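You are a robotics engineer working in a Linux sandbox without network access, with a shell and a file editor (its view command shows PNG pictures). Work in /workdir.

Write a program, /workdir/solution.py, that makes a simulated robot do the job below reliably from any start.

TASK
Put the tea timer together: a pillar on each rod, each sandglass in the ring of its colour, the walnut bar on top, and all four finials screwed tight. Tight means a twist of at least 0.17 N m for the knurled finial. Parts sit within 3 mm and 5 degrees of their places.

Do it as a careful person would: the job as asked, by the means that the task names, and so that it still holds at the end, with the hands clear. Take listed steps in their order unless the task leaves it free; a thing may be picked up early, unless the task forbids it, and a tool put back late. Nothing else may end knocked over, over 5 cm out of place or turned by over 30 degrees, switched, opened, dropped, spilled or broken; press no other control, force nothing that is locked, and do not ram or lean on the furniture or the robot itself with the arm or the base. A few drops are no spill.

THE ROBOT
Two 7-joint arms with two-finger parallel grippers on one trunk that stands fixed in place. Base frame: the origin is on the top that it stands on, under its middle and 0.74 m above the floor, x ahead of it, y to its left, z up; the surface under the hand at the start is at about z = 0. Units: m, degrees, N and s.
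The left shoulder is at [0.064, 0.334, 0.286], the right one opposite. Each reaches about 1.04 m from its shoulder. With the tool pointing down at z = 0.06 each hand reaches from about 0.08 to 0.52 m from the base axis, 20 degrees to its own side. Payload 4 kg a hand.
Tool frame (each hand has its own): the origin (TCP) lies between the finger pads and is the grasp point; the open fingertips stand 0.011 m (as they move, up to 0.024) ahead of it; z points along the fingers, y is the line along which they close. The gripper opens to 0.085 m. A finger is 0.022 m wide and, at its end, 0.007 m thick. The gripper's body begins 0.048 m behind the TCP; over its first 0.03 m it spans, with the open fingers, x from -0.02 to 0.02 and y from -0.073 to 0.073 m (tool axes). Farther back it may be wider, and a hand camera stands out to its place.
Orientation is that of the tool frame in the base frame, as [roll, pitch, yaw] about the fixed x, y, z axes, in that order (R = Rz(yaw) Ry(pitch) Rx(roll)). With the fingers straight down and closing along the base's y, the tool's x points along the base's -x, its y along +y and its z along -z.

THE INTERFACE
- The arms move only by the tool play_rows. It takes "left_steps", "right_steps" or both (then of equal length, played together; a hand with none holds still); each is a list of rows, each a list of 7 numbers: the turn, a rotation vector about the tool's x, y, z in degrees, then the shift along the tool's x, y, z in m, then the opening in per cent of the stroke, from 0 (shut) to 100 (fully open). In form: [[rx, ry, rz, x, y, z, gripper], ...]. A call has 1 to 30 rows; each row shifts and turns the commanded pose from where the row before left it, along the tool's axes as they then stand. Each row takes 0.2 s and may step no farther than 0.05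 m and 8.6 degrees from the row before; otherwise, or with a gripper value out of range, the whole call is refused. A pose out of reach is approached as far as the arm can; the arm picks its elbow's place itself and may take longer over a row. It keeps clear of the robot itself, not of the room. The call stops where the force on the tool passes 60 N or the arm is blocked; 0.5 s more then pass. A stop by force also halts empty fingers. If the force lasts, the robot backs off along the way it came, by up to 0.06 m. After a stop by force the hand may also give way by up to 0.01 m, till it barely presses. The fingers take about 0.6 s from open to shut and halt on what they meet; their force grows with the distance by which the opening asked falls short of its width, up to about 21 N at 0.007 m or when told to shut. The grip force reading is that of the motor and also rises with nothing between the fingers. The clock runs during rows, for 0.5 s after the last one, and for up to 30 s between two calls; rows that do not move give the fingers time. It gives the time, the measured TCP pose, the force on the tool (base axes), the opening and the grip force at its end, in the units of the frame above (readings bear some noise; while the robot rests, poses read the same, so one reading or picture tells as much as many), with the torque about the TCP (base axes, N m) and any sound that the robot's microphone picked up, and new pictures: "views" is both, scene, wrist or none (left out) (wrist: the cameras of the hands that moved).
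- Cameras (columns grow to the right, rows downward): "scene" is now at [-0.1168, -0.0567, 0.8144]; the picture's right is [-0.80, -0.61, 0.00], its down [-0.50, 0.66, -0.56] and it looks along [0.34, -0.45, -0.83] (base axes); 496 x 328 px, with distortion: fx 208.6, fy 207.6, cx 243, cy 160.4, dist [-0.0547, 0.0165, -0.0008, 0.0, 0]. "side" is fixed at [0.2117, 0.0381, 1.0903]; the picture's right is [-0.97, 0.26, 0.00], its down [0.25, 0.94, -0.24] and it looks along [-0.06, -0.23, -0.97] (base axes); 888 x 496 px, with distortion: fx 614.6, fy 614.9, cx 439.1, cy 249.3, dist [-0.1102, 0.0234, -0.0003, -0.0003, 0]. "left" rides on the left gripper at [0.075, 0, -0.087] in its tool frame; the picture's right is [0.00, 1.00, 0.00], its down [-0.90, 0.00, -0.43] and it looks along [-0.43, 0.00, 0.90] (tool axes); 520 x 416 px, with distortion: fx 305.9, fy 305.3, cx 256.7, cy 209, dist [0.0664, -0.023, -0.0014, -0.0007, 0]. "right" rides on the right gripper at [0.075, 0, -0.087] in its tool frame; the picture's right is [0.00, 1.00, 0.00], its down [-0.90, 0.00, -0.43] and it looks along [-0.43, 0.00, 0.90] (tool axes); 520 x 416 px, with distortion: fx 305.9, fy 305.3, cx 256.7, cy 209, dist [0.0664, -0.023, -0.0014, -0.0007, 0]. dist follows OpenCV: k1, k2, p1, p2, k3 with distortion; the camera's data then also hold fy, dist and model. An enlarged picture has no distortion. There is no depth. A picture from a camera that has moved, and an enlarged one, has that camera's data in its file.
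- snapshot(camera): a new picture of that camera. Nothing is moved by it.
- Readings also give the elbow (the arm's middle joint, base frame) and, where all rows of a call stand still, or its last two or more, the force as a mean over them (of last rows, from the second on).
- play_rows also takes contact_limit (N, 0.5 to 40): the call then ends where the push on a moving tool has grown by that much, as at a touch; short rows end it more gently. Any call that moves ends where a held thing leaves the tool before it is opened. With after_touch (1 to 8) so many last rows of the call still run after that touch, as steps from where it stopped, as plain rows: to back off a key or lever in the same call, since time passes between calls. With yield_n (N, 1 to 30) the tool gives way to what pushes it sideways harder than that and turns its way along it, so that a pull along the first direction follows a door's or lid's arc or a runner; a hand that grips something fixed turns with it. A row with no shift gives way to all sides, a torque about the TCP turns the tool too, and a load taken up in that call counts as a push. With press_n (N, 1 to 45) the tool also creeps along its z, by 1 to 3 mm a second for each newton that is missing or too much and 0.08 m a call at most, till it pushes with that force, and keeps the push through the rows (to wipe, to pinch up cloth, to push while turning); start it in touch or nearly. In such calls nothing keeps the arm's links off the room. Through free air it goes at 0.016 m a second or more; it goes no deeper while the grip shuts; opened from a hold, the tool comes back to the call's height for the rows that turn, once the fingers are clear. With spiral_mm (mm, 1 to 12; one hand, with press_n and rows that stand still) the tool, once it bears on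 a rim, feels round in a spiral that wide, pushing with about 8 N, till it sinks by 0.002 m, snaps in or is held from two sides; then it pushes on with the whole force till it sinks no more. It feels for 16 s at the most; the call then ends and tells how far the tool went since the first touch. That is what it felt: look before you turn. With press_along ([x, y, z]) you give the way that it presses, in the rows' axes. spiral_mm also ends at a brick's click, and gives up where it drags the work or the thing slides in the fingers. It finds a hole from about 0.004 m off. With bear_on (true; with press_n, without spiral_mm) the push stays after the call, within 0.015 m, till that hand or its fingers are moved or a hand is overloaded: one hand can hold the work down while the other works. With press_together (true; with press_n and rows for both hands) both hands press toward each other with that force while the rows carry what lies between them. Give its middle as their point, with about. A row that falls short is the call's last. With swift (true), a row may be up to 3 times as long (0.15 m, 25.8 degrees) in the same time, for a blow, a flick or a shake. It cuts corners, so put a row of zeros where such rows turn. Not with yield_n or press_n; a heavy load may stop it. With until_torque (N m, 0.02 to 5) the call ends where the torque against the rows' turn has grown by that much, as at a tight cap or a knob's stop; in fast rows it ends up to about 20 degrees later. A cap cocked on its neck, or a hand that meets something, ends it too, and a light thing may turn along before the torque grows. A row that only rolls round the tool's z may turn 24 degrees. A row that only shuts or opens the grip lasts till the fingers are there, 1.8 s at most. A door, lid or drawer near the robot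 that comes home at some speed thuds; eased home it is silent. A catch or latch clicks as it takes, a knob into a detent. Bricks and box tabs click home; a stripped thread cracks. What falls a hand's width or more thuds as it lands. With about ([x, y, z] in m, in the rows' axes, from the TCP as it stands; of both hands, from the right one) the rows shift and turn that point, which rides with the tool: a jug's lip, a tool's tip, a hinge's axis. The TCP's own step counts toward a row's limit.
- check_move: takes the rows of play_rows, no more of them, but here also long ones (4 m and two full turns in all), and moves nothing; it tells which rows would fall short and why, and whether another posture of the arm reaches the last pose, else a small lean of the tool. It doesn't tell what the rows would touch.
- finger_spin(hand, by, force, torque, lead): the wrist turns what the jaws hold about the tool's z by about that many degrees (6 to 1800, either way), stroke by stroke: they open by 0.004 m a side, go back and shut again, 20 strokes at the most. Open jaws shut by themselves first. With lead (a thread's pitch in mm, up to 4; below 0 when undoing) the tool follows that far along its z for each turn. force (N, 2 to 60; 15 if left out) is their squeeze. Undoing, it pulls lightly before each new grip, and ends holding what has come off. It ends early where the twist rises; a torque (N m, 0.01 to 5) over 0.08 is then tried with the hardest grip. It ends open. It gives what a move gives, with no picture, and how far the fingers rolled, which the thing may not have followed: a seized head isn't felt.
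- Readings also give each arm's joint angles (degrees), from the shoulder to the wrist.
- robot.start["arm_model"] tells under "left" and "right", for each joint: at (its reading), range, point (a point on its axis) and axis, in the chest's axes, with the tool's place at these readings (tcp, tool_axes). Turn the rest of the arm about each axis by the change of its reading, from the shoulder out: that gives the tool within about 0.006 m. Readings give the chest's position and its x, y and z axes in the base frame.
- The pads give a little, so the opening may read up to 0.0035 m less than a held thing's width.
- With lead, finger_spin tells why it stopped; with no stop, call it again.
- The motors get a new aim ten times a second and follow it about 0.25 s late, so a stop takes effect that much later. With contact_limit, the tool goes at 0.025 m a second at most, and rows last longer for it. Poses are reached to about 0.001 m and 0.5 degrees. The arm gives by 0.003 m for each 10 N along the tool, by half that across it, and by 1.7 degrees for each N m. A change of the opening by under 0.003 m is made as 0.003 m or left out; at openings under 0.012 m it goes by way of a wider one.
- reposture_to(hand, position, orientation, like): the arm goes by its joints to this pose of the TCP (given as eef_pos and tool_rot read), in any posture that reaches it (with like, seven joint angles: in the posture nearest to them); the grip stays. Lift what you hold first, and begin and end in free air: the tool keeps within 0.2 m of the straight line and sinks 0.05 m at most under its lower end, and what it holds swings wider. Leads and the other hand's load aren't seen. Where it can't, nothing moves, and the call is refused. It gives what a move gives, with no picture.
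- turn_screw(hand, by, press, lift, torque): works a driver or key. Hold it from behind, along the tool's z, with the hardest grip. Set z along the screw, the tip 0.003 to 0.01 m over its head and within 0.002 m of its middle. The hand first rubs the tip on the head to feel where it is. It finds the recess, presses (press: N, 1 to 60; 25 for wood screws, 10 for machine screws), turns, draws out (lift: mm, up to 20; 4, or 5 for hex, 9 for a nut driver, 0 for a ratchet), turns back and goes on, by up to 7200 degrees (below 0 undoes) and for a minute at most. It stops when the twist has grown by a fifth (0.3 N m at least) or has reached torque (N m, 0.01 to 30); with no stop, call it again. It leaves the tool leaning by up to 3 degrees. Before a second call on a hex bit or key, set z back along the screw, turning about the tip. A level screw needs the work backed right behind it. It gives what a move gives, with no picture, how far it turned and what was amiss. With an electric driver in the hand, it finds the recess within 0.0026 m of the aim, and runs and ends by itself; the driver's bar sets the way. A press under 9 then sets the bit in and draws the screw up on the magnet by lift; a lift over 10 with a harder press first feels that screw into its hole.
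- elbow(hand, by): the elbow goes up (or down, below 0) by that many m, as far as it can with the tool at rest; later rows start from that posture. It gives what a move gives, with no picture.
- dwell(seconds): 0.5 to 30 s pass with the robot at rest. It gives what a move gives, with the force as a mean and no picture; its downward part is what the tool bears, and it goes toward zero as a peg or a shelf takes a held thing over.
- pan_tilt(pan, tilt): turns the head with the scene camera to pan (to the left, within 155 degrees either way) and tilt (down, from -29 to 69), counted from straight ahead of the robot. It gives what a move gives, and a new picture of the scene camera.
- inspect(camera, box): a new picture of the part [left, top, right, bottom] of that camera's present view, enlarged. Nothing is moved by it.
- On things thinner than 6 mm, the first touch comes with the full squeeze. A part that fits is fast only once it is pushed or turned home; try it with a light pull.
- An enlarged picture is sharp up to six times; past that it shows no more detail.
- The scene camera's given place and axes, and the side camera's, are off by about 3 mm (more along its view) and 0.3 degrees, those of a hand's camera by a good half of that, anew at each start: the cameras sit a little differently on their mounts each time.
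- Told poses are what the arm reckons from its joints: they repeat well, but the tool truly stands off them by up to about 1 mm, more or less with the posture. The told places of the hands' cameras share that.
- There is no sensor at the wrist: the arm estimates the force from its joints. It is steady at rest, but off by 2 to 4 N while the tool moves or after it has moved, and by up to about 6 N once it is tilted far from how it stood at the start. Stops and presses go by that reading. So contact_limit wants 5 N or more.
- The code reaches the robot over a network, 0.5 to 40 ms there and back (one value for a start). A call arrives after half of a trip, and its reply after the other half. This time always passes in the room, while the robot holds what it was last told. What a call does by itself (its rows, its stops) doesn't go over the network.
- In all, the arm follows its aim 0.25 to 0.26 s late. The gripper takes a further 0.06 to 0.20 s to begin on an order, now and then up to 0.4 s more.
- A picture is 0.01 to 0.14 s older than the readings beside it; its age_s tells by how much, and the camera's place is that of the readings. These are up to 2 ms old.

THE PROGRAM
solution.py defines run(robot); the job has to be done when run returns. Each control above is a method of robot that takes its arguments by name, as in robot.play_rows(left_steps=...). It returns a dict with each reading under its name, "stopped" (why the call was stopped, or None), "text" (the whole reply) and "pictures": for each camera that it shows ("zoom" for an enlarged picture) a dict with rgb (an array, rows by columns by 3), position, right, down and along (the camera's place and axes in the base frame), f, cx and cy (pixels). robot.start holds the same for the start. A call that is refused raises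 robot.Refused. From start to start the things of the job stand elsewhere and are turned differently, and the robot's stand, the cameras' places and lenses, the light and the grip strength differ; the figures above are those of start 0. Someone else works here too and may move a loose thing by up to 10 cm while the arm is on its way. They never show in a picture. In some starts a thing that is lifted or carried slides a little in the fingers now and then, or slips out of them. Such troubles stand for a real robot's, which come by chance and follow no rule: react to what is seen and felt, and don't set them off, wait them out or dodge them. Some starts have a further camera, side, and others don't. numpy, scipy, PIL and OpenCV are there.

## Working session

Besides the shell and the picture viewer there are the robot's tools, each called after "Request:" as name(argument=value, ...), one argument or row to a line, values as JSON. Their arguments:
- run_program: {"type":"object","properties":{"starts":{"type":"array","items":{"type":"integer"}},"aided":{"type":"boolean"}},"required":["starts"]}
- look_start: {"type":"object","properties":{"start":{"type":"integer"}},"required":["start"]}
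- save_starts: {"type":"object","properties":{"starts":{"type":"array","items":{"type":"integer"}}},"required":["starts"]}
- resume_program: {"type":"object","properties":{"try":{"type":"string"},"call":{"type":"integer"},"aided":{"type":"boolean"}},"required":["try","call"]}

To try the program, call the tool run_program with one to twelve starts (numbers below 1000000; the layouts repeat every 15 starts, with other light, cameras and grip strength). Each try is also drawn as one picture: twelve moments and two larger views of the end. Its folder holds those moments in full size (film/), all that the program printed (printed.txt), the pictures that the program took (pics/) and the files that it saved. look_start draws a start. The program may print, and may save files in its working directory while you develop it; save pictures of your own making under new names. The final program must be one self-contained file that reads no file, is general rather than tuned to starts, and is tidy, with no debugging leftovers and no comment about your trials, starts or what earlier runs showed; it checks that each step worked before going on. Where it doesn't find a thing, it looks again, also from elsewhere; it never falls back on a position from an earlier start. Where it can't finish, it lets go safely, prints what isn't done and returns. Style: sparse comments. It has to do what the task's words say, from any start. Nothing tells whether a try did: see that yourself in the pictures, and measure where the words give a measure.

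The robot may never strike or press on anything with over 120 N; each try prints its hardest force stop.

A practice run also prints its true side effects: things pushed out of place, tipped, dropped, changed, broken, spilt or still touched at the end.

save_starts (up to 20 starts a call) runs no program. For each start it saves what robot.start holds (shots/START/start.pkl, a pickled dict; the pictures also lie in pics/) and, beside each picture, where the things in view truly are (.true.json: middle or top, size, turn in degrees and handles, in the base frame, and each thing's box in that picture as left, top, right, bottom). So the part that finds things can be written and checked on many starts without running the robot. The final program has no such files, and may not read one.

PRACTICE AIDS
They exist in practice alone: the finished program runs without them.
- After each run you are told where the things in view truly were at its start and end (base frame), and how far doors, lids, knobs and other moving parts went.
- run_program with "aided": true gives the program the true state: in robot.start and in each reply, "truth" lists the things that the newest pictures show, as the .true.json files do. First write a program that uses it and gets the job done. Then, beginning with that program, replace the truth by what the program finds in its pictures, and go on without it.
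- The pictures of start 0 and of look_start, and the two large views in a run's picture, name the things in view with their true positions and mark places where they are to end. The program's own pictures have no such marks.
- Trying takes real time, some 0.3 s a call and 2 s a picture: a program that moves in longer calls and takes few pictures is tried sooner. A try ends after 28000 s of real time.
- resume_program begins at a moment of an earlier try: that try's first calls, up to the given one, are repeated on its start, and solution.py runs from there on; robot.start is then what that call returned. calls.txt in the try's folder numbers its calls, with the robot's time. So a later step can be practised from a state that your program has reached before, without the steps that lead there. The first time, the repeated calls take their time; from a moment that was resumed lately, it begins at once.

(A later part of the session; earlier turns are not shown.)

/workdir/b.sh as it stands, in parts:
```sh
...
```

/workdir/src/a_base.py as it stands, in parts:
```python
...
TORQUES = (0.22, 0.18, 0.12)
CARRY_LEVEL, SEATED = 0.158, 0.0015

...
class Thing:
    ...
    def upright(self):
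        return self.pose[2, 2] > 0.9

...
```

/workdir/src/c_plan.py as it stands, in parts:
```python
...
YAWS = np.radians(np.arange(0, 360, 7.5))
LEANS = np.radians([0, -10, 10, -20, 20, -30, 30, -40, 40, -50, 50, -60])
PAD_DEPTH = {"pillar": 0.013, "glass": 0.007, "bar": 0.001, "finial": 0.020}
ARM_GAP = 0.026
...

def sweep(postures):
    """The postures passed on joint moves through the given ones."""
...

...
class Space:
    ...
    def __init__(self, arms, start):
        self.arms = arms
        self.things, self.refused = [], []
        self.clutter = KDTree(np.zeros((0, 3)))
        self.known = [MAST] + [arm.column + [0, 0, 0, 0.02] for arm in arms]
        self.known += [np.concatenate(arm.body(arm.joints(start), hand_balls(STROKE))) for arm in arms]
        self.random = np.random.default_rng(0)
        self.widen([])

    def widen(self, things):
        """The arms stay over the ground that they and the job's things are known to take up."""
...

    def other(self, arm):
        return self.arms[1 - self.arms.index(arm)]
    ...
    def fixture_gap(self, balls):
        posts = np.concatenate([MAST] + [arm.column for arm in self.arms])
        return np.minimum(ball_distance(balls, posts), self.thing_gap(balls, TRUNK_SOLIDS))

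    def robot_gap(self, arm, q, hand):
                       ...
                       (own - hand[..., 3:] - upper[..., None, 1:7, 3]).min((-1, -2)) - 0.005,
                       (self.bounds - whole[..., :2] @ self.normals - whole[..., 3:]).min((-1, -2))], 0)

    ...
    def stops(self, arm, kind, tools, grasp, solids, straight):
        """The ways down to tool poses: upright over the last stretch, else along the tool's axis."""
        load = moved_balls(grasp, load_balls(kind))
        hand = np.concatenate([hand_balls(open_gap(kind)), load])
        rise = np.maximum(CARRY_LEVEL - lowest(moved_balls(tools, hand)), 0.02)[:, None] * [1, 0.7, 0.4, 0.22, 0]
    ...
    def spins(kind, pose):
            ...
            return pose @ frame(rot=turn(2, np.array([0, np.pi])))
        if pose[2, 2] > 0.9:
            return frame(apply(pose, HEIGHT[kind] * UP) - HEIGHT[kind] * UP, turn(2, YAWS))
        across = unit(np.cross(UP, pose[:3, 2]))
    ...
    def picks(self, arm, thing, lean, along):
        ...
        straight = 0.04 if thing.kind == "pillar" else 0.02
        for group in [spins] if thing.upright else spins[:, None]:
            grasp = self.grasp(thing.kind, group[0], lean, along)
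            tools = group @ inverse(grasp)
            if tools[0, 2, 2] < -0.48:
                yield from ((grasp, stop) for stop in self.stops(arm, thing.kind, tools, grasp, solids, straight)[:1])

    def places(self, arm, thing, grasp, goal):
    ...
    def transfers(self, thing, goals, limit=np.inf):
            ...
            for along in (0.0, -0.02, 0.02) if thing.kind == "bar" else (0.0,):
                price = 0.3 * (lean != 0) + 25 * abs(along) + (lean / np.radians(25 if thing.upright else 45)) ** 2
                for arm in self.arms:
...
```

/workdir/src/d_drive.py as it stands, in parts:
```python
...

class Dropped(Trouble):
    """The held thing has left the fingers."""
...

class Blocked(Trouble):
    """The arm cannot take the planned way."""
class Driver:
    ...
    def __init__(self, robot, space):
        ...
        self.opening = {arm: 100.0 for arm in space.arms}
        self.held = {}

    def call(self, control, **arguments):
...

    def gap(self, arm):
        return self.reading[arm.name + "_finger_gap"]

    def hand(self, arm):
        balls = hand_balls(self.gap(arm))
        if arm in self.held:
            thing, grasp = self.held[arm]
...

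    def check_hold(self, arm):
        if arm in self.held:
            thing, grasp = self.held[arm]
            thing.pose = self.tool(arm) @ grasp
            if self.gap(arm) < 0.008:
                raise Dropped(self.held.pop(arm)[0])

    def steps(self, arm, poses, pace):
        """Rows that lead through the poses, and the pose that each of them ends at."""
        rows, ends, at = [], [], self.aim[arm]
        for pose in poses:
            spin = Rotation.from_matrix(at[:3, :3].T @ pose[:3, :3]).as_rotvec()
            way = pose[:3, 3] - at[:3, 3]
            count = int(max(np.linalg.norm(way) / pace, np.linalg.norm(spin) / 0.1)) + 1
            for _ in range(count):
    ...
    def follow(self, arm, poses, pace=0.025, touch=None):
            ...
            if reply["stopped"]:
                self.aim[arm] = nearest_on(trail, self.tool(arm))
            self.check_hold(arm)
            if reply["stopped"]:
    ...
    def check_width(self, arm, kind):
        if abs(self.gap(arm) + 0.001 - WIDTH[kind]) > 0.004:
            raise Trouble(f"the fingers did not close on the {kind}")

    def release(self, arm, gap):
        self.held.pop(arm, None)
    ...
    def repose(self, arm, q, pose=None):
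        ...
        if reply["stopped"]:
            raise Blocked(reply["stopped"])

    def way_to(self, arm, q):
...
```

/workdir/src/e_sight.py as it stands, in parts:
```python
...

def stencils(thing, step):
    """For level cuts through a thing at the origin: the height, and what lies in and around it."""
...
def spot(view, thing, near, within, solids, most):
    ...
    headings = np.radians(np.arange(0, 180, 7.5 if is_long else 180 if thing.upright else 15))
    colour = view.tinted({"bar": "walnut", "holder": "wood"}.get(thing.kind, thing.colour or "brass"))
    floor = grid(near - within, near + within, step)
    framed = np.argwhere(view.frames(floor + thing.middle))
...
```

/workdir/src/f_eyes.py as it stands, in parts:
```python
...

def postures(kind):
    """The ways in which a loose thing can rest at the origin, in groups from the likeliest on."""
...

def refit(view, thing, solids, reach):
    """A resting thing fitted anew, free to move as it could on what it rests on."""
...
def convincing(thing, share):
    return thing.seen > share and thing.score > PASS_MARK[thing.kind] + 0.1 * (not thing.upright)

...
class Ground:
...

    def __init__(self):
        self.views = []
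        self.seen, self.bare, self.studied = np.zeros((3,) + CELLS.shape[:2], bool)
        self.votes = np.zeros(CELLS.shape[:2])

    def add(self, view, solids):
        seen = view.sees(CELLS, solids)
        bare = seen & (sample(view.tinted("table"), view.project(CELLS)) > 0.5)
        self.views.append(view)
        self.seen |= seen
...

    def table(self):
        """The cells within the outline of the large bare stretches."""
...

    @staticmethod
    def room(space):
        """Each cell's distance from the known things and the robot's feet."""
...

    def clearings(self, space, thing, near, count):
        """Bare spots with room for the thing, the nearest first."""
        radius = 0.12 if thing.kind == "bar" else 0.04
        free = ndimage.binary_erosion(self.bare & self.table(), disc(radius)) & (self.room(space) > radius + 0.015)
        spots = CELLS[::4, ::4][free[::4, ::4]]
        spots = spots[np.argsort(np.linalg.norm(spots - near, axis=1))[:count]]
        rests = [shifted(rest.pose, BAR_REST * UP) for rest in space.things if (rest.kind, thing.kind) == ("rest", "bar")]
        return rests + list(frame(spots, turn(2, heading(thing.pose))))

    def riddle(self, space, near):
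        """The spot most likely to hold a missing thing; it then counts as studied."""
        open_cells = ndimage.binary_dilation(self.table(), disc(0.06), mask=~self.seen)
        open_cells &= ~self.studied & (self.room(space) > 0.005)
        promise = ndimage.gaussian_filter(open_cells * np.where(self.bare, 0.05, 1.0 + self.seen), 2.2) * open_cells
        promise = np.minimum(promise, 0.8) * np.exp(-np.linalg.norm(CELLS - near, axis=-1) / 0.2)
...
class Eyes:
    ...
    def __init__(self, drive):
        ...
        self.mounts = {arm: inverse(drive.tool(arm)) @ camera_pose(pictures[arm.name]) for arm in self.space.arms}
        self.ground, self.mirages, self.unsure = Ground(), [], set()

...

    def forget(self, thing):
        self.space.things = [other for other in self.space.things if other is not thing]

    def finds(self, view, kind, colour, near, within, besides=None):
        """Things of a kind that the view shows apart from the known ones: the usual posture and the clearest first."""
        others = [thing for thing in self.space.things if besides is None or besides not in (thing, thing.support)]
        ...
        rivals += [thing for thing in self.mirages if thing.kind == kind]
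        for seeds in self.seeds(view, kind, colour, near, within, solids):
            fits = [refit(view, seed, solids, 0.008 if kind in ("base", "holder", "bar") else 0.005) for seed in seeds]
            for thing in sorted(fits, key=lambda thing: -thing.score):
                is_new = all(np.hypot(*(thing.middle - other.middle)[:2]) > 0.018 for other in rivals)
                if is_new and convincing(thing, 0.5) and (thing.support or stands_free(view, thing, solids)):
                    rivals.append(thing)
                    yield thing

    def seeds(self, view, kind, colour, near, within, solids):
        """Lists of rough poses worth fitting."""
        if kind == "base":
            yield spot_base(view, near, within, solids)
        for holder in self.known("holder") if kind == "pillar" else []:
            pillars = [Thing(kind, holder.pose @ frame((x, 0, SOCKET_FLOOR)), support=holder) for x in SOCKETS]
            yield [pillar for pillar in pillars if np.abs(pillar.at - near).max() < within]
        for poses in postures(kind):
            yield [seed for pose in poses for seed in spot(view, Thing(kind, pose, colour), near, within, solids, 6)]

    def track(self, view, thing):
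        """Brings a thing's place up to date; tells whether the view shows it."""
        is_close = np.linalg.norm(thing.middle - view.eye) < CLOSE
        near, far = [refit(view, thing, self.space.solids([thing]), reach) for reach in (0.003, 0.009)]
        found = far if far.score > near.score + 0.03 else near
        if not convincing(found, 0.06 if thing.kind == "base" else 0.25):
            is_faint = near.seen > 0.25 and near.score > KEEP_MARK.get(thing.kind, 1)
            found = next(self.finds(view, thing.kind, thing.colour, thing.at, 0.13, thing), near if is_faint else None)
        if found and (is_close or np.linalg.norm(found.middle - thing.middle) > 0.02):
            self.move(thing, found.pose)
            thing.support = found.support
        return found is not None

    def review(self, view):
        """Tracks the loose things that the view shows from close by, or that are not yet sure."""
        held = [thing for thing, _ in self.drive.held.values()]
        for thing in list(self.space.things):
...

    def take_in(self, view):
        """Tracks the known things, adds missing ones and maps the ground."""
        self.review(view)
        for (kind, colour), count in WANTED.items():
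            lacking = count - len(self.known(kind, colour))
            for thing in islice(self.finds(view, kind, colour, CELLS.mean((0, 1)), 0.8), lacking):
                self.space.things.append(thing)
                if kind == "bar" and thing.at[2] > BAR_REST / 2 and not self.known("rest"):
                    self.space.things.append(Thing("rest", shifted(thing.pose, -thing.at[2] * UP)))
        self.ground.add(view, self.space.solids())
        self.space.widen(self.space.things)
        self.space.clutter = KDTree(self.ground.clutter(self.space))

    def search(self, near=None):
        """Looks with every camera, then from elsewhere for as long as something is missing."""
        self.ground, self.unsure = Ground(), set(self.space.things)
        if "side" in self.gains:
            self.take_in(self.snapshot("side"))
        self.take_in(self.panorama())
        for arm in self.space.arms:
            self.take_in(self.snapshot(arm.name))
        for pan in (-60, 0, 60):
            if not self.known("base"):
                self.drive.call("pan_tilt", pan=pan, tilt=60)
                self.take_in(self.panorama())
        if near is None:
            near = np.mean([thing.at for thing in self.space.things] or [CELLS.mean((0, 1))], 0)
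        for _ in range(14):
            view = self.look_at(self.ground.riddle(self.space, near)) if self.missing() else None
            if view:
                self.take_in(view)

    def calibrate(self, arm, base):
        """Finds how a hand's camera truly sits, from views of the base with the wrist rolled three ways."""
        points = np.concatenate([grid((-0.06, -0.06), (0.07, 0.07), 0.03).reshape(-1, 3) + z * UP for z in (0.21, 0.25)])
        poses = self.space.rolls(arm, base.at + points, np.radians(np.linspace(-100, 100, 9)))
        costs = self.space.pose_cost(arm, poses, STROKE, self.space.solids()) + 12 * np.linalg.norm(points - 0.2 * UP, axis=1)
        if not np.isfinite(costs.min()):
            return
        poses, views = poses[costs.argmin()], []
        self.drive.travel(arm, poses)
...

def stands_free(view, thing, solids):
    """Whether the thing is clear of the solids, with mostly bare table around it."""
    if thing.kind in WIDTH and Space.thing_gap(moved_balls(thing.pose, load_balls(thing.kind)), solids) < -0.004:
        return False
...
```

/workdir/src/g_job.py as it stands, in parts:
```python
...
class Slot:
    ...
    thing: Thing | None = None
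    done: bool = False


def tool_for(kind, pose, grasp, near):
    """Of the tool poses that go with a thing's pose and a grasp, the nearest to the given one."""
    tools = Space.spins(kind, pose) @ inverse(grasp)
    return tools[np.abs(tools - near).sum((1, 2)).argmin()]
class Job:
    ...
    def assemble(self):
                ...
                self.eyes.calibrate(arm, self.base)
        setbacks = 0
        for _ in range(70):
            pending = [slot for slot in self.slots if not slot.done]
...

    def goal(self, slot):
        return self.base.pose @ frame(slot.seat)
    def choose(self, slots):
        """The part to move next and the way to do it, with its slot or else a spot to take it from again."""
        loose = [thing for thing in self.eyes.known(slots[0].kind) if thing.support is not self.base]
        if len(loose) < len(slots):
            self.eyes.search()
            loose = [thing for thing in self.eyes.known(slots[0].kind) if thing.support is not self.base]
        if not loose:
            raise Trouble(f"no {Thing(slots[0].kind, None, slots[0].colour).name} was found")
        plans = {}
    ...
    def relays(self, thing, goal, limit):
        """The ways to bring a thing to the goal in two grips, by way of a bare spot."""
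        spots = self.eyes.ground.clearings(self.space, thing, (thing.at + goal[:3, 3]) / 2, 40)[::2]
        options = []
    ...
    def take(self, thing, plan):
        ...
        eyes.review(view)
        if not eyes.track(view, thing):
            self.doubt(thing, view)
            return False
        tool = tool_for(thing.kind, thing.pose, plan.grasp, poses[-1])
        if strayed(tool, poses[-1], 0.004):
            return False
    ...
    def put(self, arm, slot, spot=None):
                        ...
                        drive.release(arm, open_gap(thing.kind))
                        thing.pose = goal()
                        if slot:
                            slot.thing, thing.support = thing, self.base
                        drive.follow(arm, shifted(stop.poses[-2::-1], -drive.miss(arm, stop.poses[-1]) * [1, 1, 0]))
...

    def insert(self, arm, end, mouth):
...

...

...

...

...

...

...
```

View /workdir/pics/a.png

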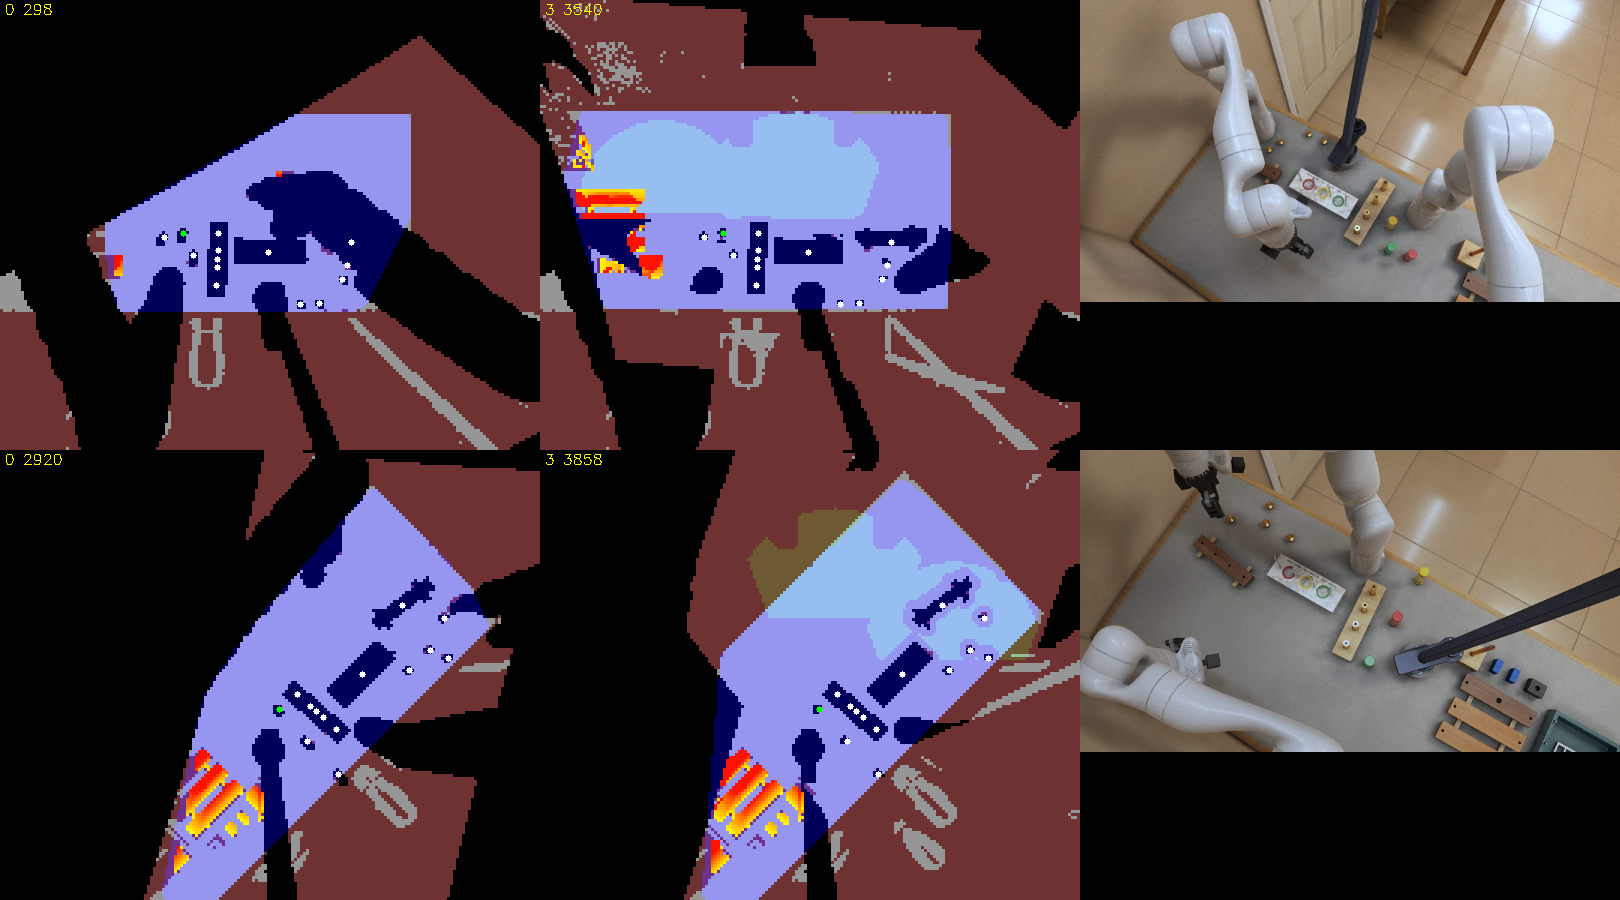

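```bash
cd /workdir
python3 - <<'E'
from ed import *
# ---- driver
span('d','class Dropped','class Blocked','')
sub('d','''        self.held = {}
''','''        self.held, self.mishap = {}, None
''')
span('d','    def check_hold','    def steps','''    def check_hold(self, arm):
        if arm in self.held:
            thing, grasp = self.held[arm]
            thing.pose = self.tool(arm) @ grasp
            if self.gap(arm) < 0.008 or "left the tool" in (self.reading["stopped"] or ""):
                del self.held[arm]
                self.lose(thing)
                raise Trouble(f"the {thing.name} slipped out of the fingers")

    def lose(self, thing):
        self.space.things.remove(thing)
        self.mishap = thing.middle * [1, 1, 0]

''')
sub('d','''                self.aim[arm] = nearest_on(trail, self.tool(arm))
''','''                on_trail = "measured one" not in reply["stopped"]
                self.aim[arm] = nearest_on(trail, self.tool(arm)) if on_trail else self.tool(arm)
''')
sub('d','''            raise Blocked(reply["stopped"])
''','''            self.space.refused.append((arm, pose))
            raise Trouble(reply["stopped"])
''')
sub('d','''    def gap(self, arm):
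        return self.reading[arm.name + "_finger_gap"]
''','''    def gap(self, arm):
        return self.reading[arm.name + "_finger_gap"]

    def squeeze(self, arm):
        return self.reading[arm.name + "_gripper_force"]
''')
# ---- planning
sub('c','''        self.things, self.refused = [], []
''','''        self.things, self.refused, self.walls = [], [], np.zeros((0, 3))
''')
sub('c','''        self.known = [MAST] + [arm.column + [0, 0, 0, 0.02] for arm in arms]
        self.known += [np.concatenate(arm.body(arm.joints(start), hand_balls(STROKE))) for arm in arms]
''','''        self.posts = np.concatenate([MAST] + [arm.column for arm in arms])
        self.robot = np.concatenate([self.posts + [0, 0, 0, 0.02]] + [
            part for arm in arms for part in arm.body(arm.joints(start), hand_balls(STROKE))])
        self.known = self.robot
''')
sub('c','''        self.widen([])
''','''        self.fence([], np.zeros((0, 3)))
''')
sub('c','''        self.things, self.refused, self.walls = [], [], np.zeros((0, 3))
''','''        self.things, self.refused = [], []
''')
span('c','    def widen','    def other','''    def fence(self, things, edges):
        """Keeps the arms near the robot and the things, and within those table edges where a wall may stand."""
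        self.known = np.concatenate([self.known] + [[(*thing.middle, 0.13)] for thing in things])
        around = spokes(32)[0][:, :2].T
        walls = edges[extent(self.posts, edges[:, :2].T) < edges[:, 2] - 0.05].T
        self.normals = np.c_[around, walls[:2]]
        self.bounds = np.r_[extent(self.known, around) + 0.02, np.maximum(walls[2], extent(self.robot, walls[:2]) + 0.005)]

''')
sub('c','''def sweep(postures):''','''def extent(balls, directions):
    return (balls[..., :2] @ directions + balls[..., 3:]).max(-2)


def sweep(postures):''')
sub('c','''                       (self.bounds - whole[..., :2] @ self.normals - whole[..., 3:]).min((-1, -2))], 0)''','''                       (self.bounds - extent(whole, self.normals)).min(-1)], 0)''')
sub('c','''        posts = np.concatenate([MAST] + [arm.column for arm in self.arms])
        return np.minimum(ball_distance(balls, posts), self''','''        return np.minimum(ball_distance(balls, self.posts), self''')
sub('c','''LEANS = np.radians([0, -10, 10, -20, 20, -30, 30, -40, 40, -50, 50, -60])
''','''LEANS = np.radians(sorted(range(-180, 180, 10), key=abs))
''')
sub('c','''        if pose[2, 2] > 0.9:
            return frame(apply''','''        if pose[2, 2] > UPRIGHT:
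            return frame(apply''')
sub('a','return self.pose[2, 2] > 0.9','return self.pose[2, 2] > UPRIGHT')
sub('a','CARRY_LEVEL, SEATED = 0.158, 0.0015','CARRY_LEVEL, SEATED, UPRIGHT = 0.158, 0.0015, 0.97')
sub('c','''        for group in [spins] if thing.upright else spins[:, None]:
            grasp = self.grasp(thing.kind, group[0], lean, along)
            tools = group @ inverse(grasp)
            if tools[0, 2, 2] < -0.48:
                yield from ((grasp, stop) for stop in self.stops(arm, thing.kind, tools, grasp, solids, straight)[:1])
''','''        for group in [spins] if thing.upright else spins[:, None]:
            grasp = self.grasp(thing.kind, group[0], lean, along)
            for stop in self.stops(arm, thing.kind, group @ inverse(grasp), grasp, solids, straight)[:1]:
                yield grasp, stop
''')
sub('c','''        load = moved_balls(grasp, load_balls(kind))
        hand = np''','''        tools, load = tools[tools[:, 2, 2] < -0.48], moved_balls(grasp, load_balls(kind))
        if not len(tools):
            return []
        hand = np''')
sub('c','(lean / np.radians(25 if thing.upright else 45)) ** 2','(lean / np.radians(25 if thing.upright else 60)) ** 2')
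# ---- sight: things in odd poses
open('/workdir/src/e_sight.py','a').write('''

def colour_field(views, hue, near, solids):
    """A function that tells for points around near how well the views agree on the hue being there."""
    step, low = 0.004, near * [1, 1, 0] - [0.16, 0.16, 0.004]
    cells = low + step * np.moveaxis(np.indices((81, 81, 42)), 0, -1)
    tints = np.array([sample(view.tinted(hue), view.project(cells)) * view.frames(cells) for view in views])
    live = ndimage.binary_dilation((tints > 0.3).sum(0) > 1)
    live[live] = np.min([cells[live][:, 2]] + [solid_distance(solid, cells[live]) for solid in solids], 0) > 0.001
    seen, values = np.array([view.sees(cells[live], solids) for view in views]), np.zeros(live.shape)
    values[live] = (seen.sum(0) > 1) * np.exp((seen * np.log(tints[:, live] + 0.1)).sum(0) / np.maximum(seen.sum(0), 1))
    strong = cells[ndimage.gaussian_filter(values, 1) > 0.3]
    return strong, lambda points: ndimage.map_coordinates(values, np.moveaxis((points - low) / step, -1, 0), order=1)


def marrow(kind):
    """Points in the coloured body of a thing and points just outside it, from its middle."""
    half, radius, around = HEIGHT[kind] / 2, WIDTH[kind] / 2, spokes(6)[0]
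    if kind == "bar":
        plate = grid((-0.1, -0.015), (0.11, 0.02), 0.015).reshape(-1, 3)
        return plate, np.concatenate([plate[1::3] + [0, y, 0] for y in (-0.03, 0.03)] + [np.outer([-0.12, 0.12], [1, 0, 0])])
    heights = {"pillar": np.linspace(0.003, 0.083, 9), "finial": [0.003, 0.009, 0.02],
               "glass": [0.003, 0.011, 0.022, 0.084, 0.092]}[kind]
    axis = np.outer(np.array(heights) - half, UP)
    core = [axis] + [axis[:2 if kind == "finial" else None] + 0.6 * radius * out for out in around]
    shell = [axis + (radius + 0.007) * out for out in around] + [np.outer([-half - 0.007, half + 0.007] * 4, UP)]
    return np.concatenate(core), np.concatenate(shell)


def unearth(views, thing, near, solids):
    """The thing in whatever pose the views show it near a point, with its score over all of them; or None."""
    strong, field = colour_field(views, hue_of(thing), near, solids)
    if not len(strong):
        return None
    random, (core, shell), count = np.random.default_rng(len(strong)), marrow(thing.kind), 600

    def merit(poses):
        return field(apply(poses, core)).mean(-1) - 0.5 * field(apply(poses, shell)).mean(-1)

    poses = frame(random.choice(strong, count), turn(2, random.uniform(0, 2 * np.pi, count))
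                  @ turn(1, random.choice([0, np.pi / 2], count) * (thing.kind != "bar")))
    merits = merit(poses)
    for spread in np.geomspace(0.4 * np.abs(core).max(), 0.001, 60):
        spin = Rotation.from_rotvec(random.normal(size=(count, 3)) * spread / np.abs(core).max()).as_matrix()
        tries = poses @ frame(random.normal(size=(count, 3)) * spread * 0.6, spin)
        better = (gains := merit(tries)) > merits
        poses[better], merits[better] = tries[better], gains[better]
    seeds = []
    for pose in poses[np.argsort(-merits)][:(merits > 0.4 * merits.max()).sum()]:
        axis = int(thing.kind != "bar") * 2
        if len(seeds) < 12 and all(np.linalg.norm(pose[:3, 3] - seed[:3, 3]) > 0.008
                                   or np.linalg.norm(pose[:3, axis] - seed[:3, axis]) > 0.45 for seed in seeds):
            seeds.append(pose)
    return max((fit_all(views, thing, seed, solids) for seed in seeds), key=lambda thing: thing.score, default=None)


def fit_all(views, thing, middle, solids):
    """The thing laid on the edges of several views, from a rough pose of its middle."""
    def placed(_, step):
        return replace(thing, pose=middle @ nudge(step) @ frame(-HEIGHT[thing.kind] / 2 * UP))

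    spin = 0.004 / np.abs(marrow(thing.kind)[0]).max()
    for reach in (0.007, 0.003):
        middle = middle @ nudge(adjust(views, placed, solids, [0.004] * 3 + [spin] * 3, reach))
    shown = [rated(view, placed(view, np.zeros(6)), solids) for view in views]
    seen = np.array([one.seen for one in shown])
    return replace(shown[0], seen=np.sort(seen)[-2], score=seen @ [one.score for one in shown] / (seen.sum() + 0.1))
''')
sub('e','''    colour = view.tinted({"bar": "walnut", "holder": "wood"}.get(thing.kind, thing.colour or "brass"))
''','''    colour = view.tinted(hue_of(thing))
''')
sub('e','''def stencils(thing, step):''','''def hue_of(thing):
    return {"bar": "walnut", "holder": "wood"}.get(thing.kind, thing.colour or "brass")


def stencils(thing, step):''')
# ---- eyes
span('f','def postures','def refit','''def standing(kind):
    """The usual ways in which a thing rests at the origin."""
    return {"bar": [frame(BAR_REST * UP), frame()], "base": []}.get(kind, [frame()])


def lying(kind):
    return frame((-HEIGHT[kind] / 2, 0, WIDTH[kind] / 2), turn(1, np.pi / 2))


def settled(thing, solids):
    """The thing with the small errors taken out that its resting on something rules out."""
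    axis, half = thing.pose[:3, 2], HEIGHT[thing.kind] / 2
    if axis[2] < 0 and (thing.kind in ("pillar", "bar") or thing.kind == "glass" and axis[2] < -0.5):
        axis = -axis
    axis = UP if axis[2] > 0.997 else unit(axis * [1, 1, 0]) if abs(axis[2]) < 0.0018 / half else axis
    across = unit(np.cross(axis, thing.pose[:3, 0]))
    pose = frame(thing.middle - half * axis, np.stack([np.cross(across, axis), across, axis], 1))
    balls = moved_balls(pose, load_balls(thing.kind))
    feet = balls[:, :3] - (balls[:, 3:] - 0.0015 * (thing.kind == "bar")) * UP
    gap = np.min([feet[:, 2]] + [solid_distance(solid, feet) for solid in solids])
    return replace(thing, pose=shifted(pose, -gap * (abs(gap) < 0.004) * UP))


''')
sub('f','''    return thing.seen > share and thing.score > PASS_MARK[thing.kind] + 0.1 * (not thing.upright)''','''    mark = PASS_MARK[thing.kind] + 0.1 * (not thing.upright) - 0.17 * (thing.colour == "walnut")
    return thing.seen > share and thing.score > mark''')
span('f','    def __init__(self):\n        self.views = []','    def add','''    def __init__(self):
        self.votes = np.zeros(CELLS.shape[:2])
        self.reset()

    def reset(self):
        self.views = []
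        self.seen, self.bare, self.studied = np.zeros((3,) + CELLS.shape[:2], bool)

''')
span('f','    def table(self)','    @staticmethod\n    def room','''    def outline(self):
        """The corners of the hull around the large bare stretches, as cell numbers."""
        labels = ndimage.label(ndimage.binary_opening(self.votes > 0, disc(0.02)))[0]
        sizes = np.bincount(labels.ravel(), labels.ravel() > 0)
        cells = np.argwhere(sizes[labels] > max(0.08 * sizes.max(), 1))
        return cv2.convexHull(np.int32(cells if len(cells) else [(0, 0)]))[:, 0]

    def table(self):
        return cv2.fillConvexPoly(np.zeros(self.votes.shape, np.uint8), self.outline()[:, ::-1].copy(), 1) > 0

    def holds(self, thing):
        """Whether the thing is within the table's outline."""
        cell = (thing.middle - CELLS[0, 0])[:2] / CELL
        return cv2.pointPolygonTest(self.outline(), cell.tolist(), True) > -2

    def edges(self):
        """The table's long edges with other things seen beyond them: the way out, and how far it is."""
        outline, edges = self.outline(), []
        corners = cv2.approxPolyDP(outline, 2, True)[:, 0]
        for a, b in zip(corners, np.roll(corners, -1, axis=0)):
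            out = unit((b - a)[::-1] * [1, -1])
            beyond = ndimage.map_coordinates(self.votes, (np.linspace(a, b, 20) + 4 * out).T, order=0)
            if np.linalg.norm(b - a) * CELL > 0.25 and (beyond < 0).mean() > 0.4:
                edges.append((*out, (outline @ out).max() * CELL + CELLS[0, 0, :2] @ out))
        return np.reshape(edges, (-1, 3))

''')
span('f','    def clearings','    def riddle','''    def clearings(self, space, thing, near, count):
        """Poses for the thing on bare spots, the nearest first; one that is not upright may also be laid down."""
        radius = 0.12 if thing.kind == "bar" else 0.04 if thing.upright else 0.06
        free = ndimage.binary_erosion(self.bare & self.table(), disc(radius)) & (self.room(space) > radius + 0.015)
        spots = CELLS[::4, ::4][free[::4, ::4]]
        spots = spots[np.argsort(np.linalg.norm(spots - near, axis=1))[:2 * count:2]]
        poses = [shifted(rest.pose, BAR_REST * UP) for rest in space.things if (rest.kind, thing.kind) == ("rest", "bar")]
        for i, spot in enumerate(spots):
            poses.append(frame(spot, turn(2, heading(thing.pose))))
            if not thing.upright and thing.kind != "bar":
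                poses.append(frame(spot, turn(2, 2.4 * i)) @ lying(thing.kind))
        return poses

''')
sub('f','self.ground, self.mirages, self.unsure = Ground(), [], set()','self.ground, self.mirages, self.leads, self.unsure = Ground(), [], [], set()')
span('f','    def forget','    def finds','')
span('f','        for seeds in self.seeds(','    def track','''        for seeds in self.seeds(view, kind, colour, near, within, solids):
            fits = [refit(view, seed, solids, 0.008 if kind in ("base", "holder", "bar") else 0.005) for seed in seeds]
            for thing in sorted(fits, key=lambda thing: -thing.score):
                is_new = all(np.hypot(*(thing.middle - other.middle)[:2]) > 0.018 for other in rivals)
                if is_new and convincing(thing, 0.5) and (thing.support or self.stands_free(view, thing, solids)):
                    rivals.append(thing)
                    if thing.upright:
                        yield thing
                    else:
                        self.leads.append((thing.score, thing.middle))

    def seeds(self, view, kind, colour, near, within, solids):
        """Lists of rough poses worth fitting."""
        if kind == "base":
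            yield spot_base(view, near, within, solids)
        for holder in self.known("holder") if kind == "pillar" else []:
            pillars = [Thing(kind, holder.pose @ frame((x, 0, SOCKET_FLOOR)), support=holder) for x in SOCKETS]
            yield [pillar for pillar in pillars if np.abs(pillar.at - near).max() < within]
        yield [seed for pose in standing(kind) for seed in spot(view, Thing(kind, pose, colour), near, within, solids, 6)]
        if kind in ("pillar", "glass", "finial"):
            yield [seed for angle in (0, np.pi)[:1 + (kind == "finial")] for seed in spot(
                view, Thing(kind, frame(rot=turn(2, angle)) @ lying(kind), colour), near, within, solids, 6)]

    def stands_free(self, view, thing, solids):
        """Whether the thing is on the table and clear of the solids, with mostly bare table around it."""
        if thing.kind in WIDTH and Space.thing_gap(moved_balls(thing.pose, load_balls(thing.kind)), solids) < -0.004:
            return False
        reach = np.linalg.norm(solids_of(thing)[0][1][:2]) + 0.02 + 0.04 * (not thing.upright)
        points = thing.middle * [1, 1, 0] + reach * spokes(36)[0]
        points = points[view.sees(points, solids + solids_of(thing))]
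        is_bare = sample(view.tinted("table"), view.project(points)) > 0.5
        return self.ground.holds(thing) and is_bare.sum() > 0.55 * len(points)

''')
sub('f','''        """Things of a kind that the view shows apart from the known ones: the usual posture and the clearest first."""''','''        """Standing things of a kind that the view shows besides the known ones; lying ones are noted as leads."""''')
span('f','\n\ndef stands_free',None,'')
span('f','    def take_in','    def calibrate','''    def take_in(self, view):
        """Tracks the known things, adds missing ones and maps the ground."""
        self.review(view)
        self.ground.add(view, self.space.solids())
        for (kind, colour), count in WANTED.items():
            lacking = count - len(self.known(kind, colour))
            for thing in islice(self.finds(view, kind, colour, CELLS.mean((0, 1)), 0.8), lacking):
                self.space.things.append(thing)
                if kind == "bar" and thing.at[2] > BAR_REST / 2 and not self.known("rest"):
                    self.space.things.append(Thing("rest", shifted(thing.pose, -thing.at[2] * UP)))
        self.update_space()

    def update_space(self):
        self.space.fence(self.space.things, self.ground.edges())
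        self.space.clutter = KDTree(self.ground.clutter(self.space))

    def search(self):
        """Looks with every camera, then from elsewhere for as long as something is missing."""
        self.ground.reset()
        self.unsure, mishap, visited = set(self.space.things), self.drive.mishap, []
        if "side" in self.gains:
            self.take_in(self.snapshot("side"))
        self.take_in(self.panorama())
        for arm in self.space.arms:
            self.take_in(self.snapshot(arm.name))
        for pan in (-60, 0, 60):
            if not self.known("base"):
                self.drive.call("pan_tilt", pan=pan, tilt=60)
                self.take_in(self.panorama())
        near = np.mean([thing.at for thing in self.space.things] or [CELLS.mean((0, 1))], 0)
        if mishap is not None:
            near = mishap
            self.leads += [(0.45, near)] + [(0.3 - np.linalg.norm(thing.at - near), thing.at)
                                           for thing in self.space.things if thing.kind in ("base", "holder", "rest")]
        for attempt in range(14):
            if not self.missing():
                break
            leads = [lead for lead in self.leads if all(np.linalg.norm(lead[1] - spot) > 0.06 for spot in visited)]
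            spot = max(leads, key=lambda lead: lead[0])[1] if leads else self.ground.riddle(self.space, near)
            visited += [spot] * bool(leads)
            self.rummage(spot, 4 if leads or attempt > 7 else 1)
        self.leads = []

    def rummage(self, spot, looks):
        """Looks at a spot from several sides for missing things, however they lie."""
        views = []
        while self.missing() and len(views) < looks:
            view = self.look_at(spot, [view.eye for view in views])
            if not view:
                return
            views.append(view)
            self.take_in(view)
            for kind, colour in self.missing() if len(views) > 2 else []:
                solids = self.space.solids()
                thing = kind in WIDTH and unearth(views, Thing(kind, frame(), colour), spot, solids)
                if thing and convincing(thing, 0.3) and self.ground.holds(thing):
                    self.space.things.append(settled(thing, solids))
                    self.update_space()

''')
E
grep -n "forget\|widen\|Dropped\|stands_free" src/*.py tail.py *.py | grep -v "^solution" | cut -c1-150
```

```text
src/f_eyes.py:214:                if is_new and convincing(thing, 0.5) and (thing.support or self.stands_free(view, thing, solids)):
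src/f_eyes.py:233:    def stands_free(self, view, thing, solids):
src/g_job.py:155:            self.eyes.forget(thing)
src/g_job.py:251:        eyes.forget(thing)
src/g_job.py:304:        if isinstance(trouble, Dropped):
src/g_job.py:305:            self.eyes.forget(trouble.thing)
aided.py:43:    B=Thing('base',frame((b[0],b[1],0),turn(2,np.radians(b[2])))); S.things.append(B); S.widen(S.things)
dbg.py:2:st=start(0); L,R=arms=[Arm(h,st) for h in('left','right')]; S=Space(arms,st); S.things=layout(0); S.widen(S.things)
exp2.py:5:    S.widen([Thing('pillar',frame(p)) for p in [(0.3,0.5,0),(0.3,-0.5,0),(-0.05,0.3,0),(-0.05,-0.3,0)]])
t6.py:5:sp=Space(arms,st); sp.things=TH(x); sp.widen(sp.things)
tplan.py:8:    S=Space(arms,st); S.things=layout(s); S.widen(S.things); base=S.things[0].pose
```

```bash
cd /workdir && python3 - <<'E'
from ed import *
span('f','    def add(self, view, solids)','    def outline','''    @staticmethod
    def read(view, solids=()):
        seen = view.sees(CELLS, solids)
        return seen, seen & (sample(view.tinted("table"), view.project(CELLS)) > 0.5)

    def vote(self, view, solids):
        seen, bare = self.read(view, solids)
        self.votes += 2 * bare - seen

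    def add(self, view, solids):
        seen, bare = self.read(view, solids)
        self.views.append(view)
        self.seen |= seen
        self.bare |= bare
        self.studied |= ndimage.binary_erosion(seen & (np.linalg.norm(CELLS - view.eye, axis=-1) < CLOSE), disc(0.02))

''')
sub('f','def read(view, solids=()):','def read(view, solids):')
sub('f','''        self.review(view)
        self.ground.add(view, self.space.solids())
''','''        self.review(view)
        self.ground.vote(view, self.space.solids())
''')
sub('f','''-thing.at[2] * UP)))
        self.update_space()
''','''-thing.at[2] * UP)))
        self.ground.add(view, self.space.solids())
        self.update_space()
''')
sub('f','''        self.leads = []

    def rummage''','''        self.leads, self.drive.mishap = [], mishap if self.missing() else None

    def rummage''')
sub('d','''    def squeeze(self, arm):
        return self.reading[arm.name + "_gripper_force"]

''','')
sub('d','self.held, self.mishap = {}, None','self.held, self.squeeze, self.mishap = {}, {}, None')
sub('d','''            raise Trouble(f"the fingers did not close on the {kind}")
''','''            raise Trouble(f"the fingers did not close on the {kind}")
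        self.squeeze[arm] = self.reading[arm.name + "_gripper_force"]
''')
span('g','        setbacks = 0\n','    def goal(self, slot)','''        trouble, setbacks = None, 0
        for _ in range(90):
            try:
                if trouble:
                    self.recover(trouble)
                    trouble = None
                if not self.advance():
                    return
            except Trouble as error:
                trouble, setbacks = error, setbacks + 1
                if setbacks > 14:
                    raise

    def advance(self):
        """Does the next step; tells whether there was one."""
        self.adopt()
        pending = [slot for slot in self.slots if not slot.done]
        slots = [slot for slot in pending if slot.kind == pending[0].kind]
        if not slots:
            return False
        for slot in slots:
            if slot.thing:
                self.screw(slot)
                return True
        if len(self.loose(slots[0].kind)) < len(slots):
            self.eyes.search()
            if self.adopt():
                return True
        if slots[0].kind == "bar":
            self.check_glasses()
        thing, plan, slot, spot = self.choose(slots)
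        if self.take(thing, plan):
            self.put(plan.arm, slot, spot)
            self.space.refused.clear()
        return True

    def loose(self, kind):
        return [thing for thing in self.eyes.known(kind) if thing.support is not self.base]

    def seat(self, slot, thing):
        thing.pose, thing.support = self.goal(slot), self.base
        slot.thing, slot.done = thing, slot.kind != "finial"

    def adopt(self):
        """Counts loose parts that are seen in their places as put there; tells whether there were any."""
        pairs = [(slot, thing) for slot in self.slots if not slot.thing for thing in self.loose(slot.kind)
                 if thing.colour == slot.colour and thing.upright and np.linalg.norm(thing.at - self.goal(slot)[:3, 3]) < 0.003]
        for pair in pairs:
            self.seat(*pair)
        self.base.colour = "" if self.loose("bar") or not self.eyes.known("bar") else "walnut"
        return bool(pairs)

''')
sub('g','''        loose = [thing for thing in self.eyes.known(slots[0].kind) if thing.support is not self.base]
        if len(loose) < len(slots):
            self.eyes.search()
            loose = [thing for thing in self.eyes.known(slots[0].kind) if thing.support is not self.base]
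''','''        loose = self.loose(slots[0].kind)
''')
sub('g','(thing.at + goal[:3, 3]) / 2, 40)[::2]','(thing.at + goal[:3, 3]) / 2, 20)')
sub('g','''        if not eyes.track(view, thing):
            self.doubt(thing, view)
            return False
''','''        if not eyes.track(view, thing):
            self.space.refused.append((arm, poses[0]))
            self.doubt(thing, view)
            return False
''')
sub('g','''            self.eyes.forget(thing)
            self.eyes.mirages = self.eyes.mirages[-2:] + [thing]
            self.eyes.search(thing.at)
''','''            self.drive.lose(thing)
            self.eyes.mirages = self.eyes.mirages[-2:] + [thing]
            self.eyes.search()
''')
sub('g','''                        thing.pose = goal()
                        if slot:
                            slot.thing, thing.support = thing, self.base
                        drive.follow(arm, shifted(stop.poses[-2::-1], -drive.miss(arm, stop.poses[-1]) * [1, 1, 0]))
                        return self.confirm(arm, slot, thing)
''','''                        thing.pose = goal()
                        drive.follow(arm, shifted(stop.poses[-2::-1], -drive.miss(arm, stop.poses[-1]) * [1, 1, 0]))
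                        view = self.eyes.snapshot(arm.name)
                        if slot:
                            self.seat(slot, thing)
                            self.confirm([slot], view)
                        elif not self.eyes.track(view, thing):
                            self.doubt(thing, view)
                        return
''')
span('g','    def confirm','    def screw','''    def confirm(self, slots, view=None):
        """Checks in pictures that the parts are in their places; those that are not are struck off."""
        eyes, tried = self.eyes, []
        while slots and len(tried) < 3:
            view = view or eyes.look_at(np.mean([slot.thing.middle for slot in slots], 0), tried)
            if not view:
                break
            eyes.track(view, self.base)
            slots, tried, view = [slot for slot in slots if not eyes.shows(view, slot.thing)], tried + [view.eye], None
        for slot in slots:
            self.drive.lose(slot.thing)
            slot.thing, slot.done = None, False
        if slots:
            raise Trouble(f"the {slots[0].name} is not in its place")

    def check_glasses(self):
        """The sandglasses can be knocked over until the bar is on."""
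        if not self.base.colour:
            self.confirm([slot for slot in self.slots if slot.kind == "glass" and slot.done])

''')
sub('g','''    done: bool = False
''','''    done: bool = False

    @property
    def name(self):
        return Thing(self.kind, None, self.colour).name
''')
sub('g','{Thing(slots[0].kind, None, slots[0].colour).name}','{slots[0].name}')
sub('g','[Thing(slot.kind, None, slot.colour).name for slot','[slot.name for slot')
sub('f','    def review(self','''    def shows(self, view, thing):
        """Whether the view shows the thing where it is thought to be."""
        found = fit(view, thing, self.space.solids([thing]), (0.001, 0.001, 0.002, 0.02, 0.02, 0), 0.003)
        return convincing(found, 0.25) and not strayed(found.pose, thing.pose, 0.003)

    def review(self''')
span('g','        pose, thread = drive.aim','        drive.grip(arm, open_gap("finial"))\n        drive.follow','''        pose = shifted(drive.aim[arm], (FINIAL_SEAT - finial.at[2]) * UP)
        while (thread := finial.at[2] - FINIAL_SEAT) > 0.0001:
            drive.wind(arm, shifted(pose, thread * UP), stroke)
            finial.pose = shifted(finial.pose, -min(PITCH * stroke / (2 * np.pi), thread) * UP)
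        self.tighten(arm, pose, stroke)
''')
sub('g','''        drive.grip(arm, open_gap("finial"))
        drive.follow(arm, [shifted(drive.aim[arm], 0.05 * UP)])''','''        drive.follow(arm, [shifted(drive.aim[arm], 0.05 * UP)])''')
span('g','    def tighten','    def let_go','''    def tighten(self, arm, pose, stroke):
        """Twists until the torque is felt, then as far as the pads hold. Weak ones bite better with their tips on the bar."""
        drive = self.drive
        for torque in TORQUES:
            is_tight = any(drive.twist(arm, pose, stroke, torque) for _ in range(int(7 / stroke) + 1))
            for _ in range(1 if is_tight else 2):
                drive.wind(arm, pose, stroke, 0.0035 * (not is_tight or drive.squeeze.get(arm, 0) < 33))
            if is_tight:
                return
        raise Trouble("a finial does not get tight")

''')
span('g','        if isinstance(trouble, Dropped)','    def undone','''        if self.drive.mishap is not None or not isinstance(trouble, Blocked):
            self.eyes.search()
            self.adopt()
            self.check_glasses()

''')
sub('g','''            if arm not in drive.held and drive.gap(arm) < 0.05:
                drive.grip(arm, drive.gap(arm) + 0.012 * (drive.opening[arm] == 0))
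''','''            if arm not in drive.held and drive.opening[arm] == 0:
                drive.grip(arm, drive.gap(arm) + 0.012)
''')
sub('g','self.eyes.ground.clearings(self.space, thing, thing.at, 12)','self.eyes.ground.clearings(self.space, thing, thing.at, 8)')
# dev tail
sub('tail.py',"for n in ('search', 'look_at', 'calibrate'): traced(Eyes, n)","""for n in ('search', 'look_at', 'calibrate', 'rummage'): traced(Eyes, n)
_unearth = unearth
def unearth(views, thing, near, solids):
    t0 = time.process_time(); r = _unearth(views, thing, near, solids)
    log('UNEARTH', thing.name, [v.no for v in views], near.round(3), brief(r), true_near(r.middle if r else near, thing.kind), f'[{time.process_time()-t0:.1f}s]'); return r
def true_near(p, kind):
    T = [t for t in DEV['truth'] or [] if {'glass': 'sandglass', 'bar': 'top bar', 'pillar': 'brass pillar'}.get(kind, kind) in t['name']]
    t = min(T, key=lambda t: np.linalg.norm(p - t['centre']), default=None)
    return t and f"true {t['centre']} tilt {t['tilt']} yaw {t['yaw']} err {((p - t['centre']) * 1e3).round(0)}"
""")
E
sed -n '/def let_go/,$p' src/g_job.py; ./b.sh dev; cat fake.py | head -50
```

```text
    def let_go(self):
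        """Sets down whatever is held and takes the hands up out of the things."""
        drive = self.drive
        for arm in self.space.arms:
            if arm not in drive.held and drive.opening[arm] == 0:
                drive.grip(arm, drive.gap(arm) + 0.012)
            drive.rise(arm)
        for arm, (thing, _) in list(drive.held.items()):
            for spot in self.eyes.ground.clearings(self.space, thing, thing.at, 8):
                if arm in drive.held:
                    with suppress(Trouble):
                        self.put(arm, None, spot)

    def recover(self, trouble):
        self.let_go()
        if self.drive.mishap is not None or not isinstance(trouble, Blocked):
            self.eyes.search()
            self.adopt()
            self.check_glasses()

    def undone(self):
        return [slot.name for slot in self.slots if not slot.done]


def run(robot):
    job = Job(robot)
    try:
        job.assemble()
    except Trouble as trouble:
        print("Stopped:", trouble)
    finally:
        with suppress(Trouble):
            job.let_go()
    print("Not done: " + ", ".join(job.undone()) if job.undone() else "The tea timer is put together.")
2084 solution.py
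# crude offline smoke test: a robot that only serves the start's pictures and follows rows exactly
import sys,pickle,os
os.makedirs('/tmp/fk',exist_ok=True); os.chdir('/tmp/fk')
exec(compile(open('/workdir/solution.py').read(),'/workdir/solution.py','exec'))
st=pickle.load(open(f'/workdir/shots/{sys.argv[1]}/start.pkl','rb'))
class R:
    start=st
    class Refused(Exception): pass
    def snapshot(s,camera): return dict(text='',pictures={camera:st['pictures'][camera]})
    def inspect(s,camera,box):
        p=st['pictures'][camera]; K=np.array([[p['f'],0,p['cx']],[0,p['fy'],p['cy']],[0,0,1]]); z=496/(box[2]-box[0])
        N=np.array([[p['f']*z,0,(p['cx']-box[0])*z],[0,p['f']*z,(p['cy']-box[1])*z],[0,0,1]])
        m=cv2.initUndistortRectifyMap(K,np.array(p['dist']),None,N,(496,328),cv2.CV_32FC1)
        q={k:v for k,v in p.items() if k not in('fy','dist')}; q.update(rgb=cv2.remap(p['rgb'],*m,cv2.INTER_CUBIC),f=N[0,0],cx=N[0,2],cy=N[1,2]); return dict(text='',pictures={'zoom':q})
    def __getattr__(s,n):
        def f(**a): raise SystemExit(n)
        return f
run(R())
```

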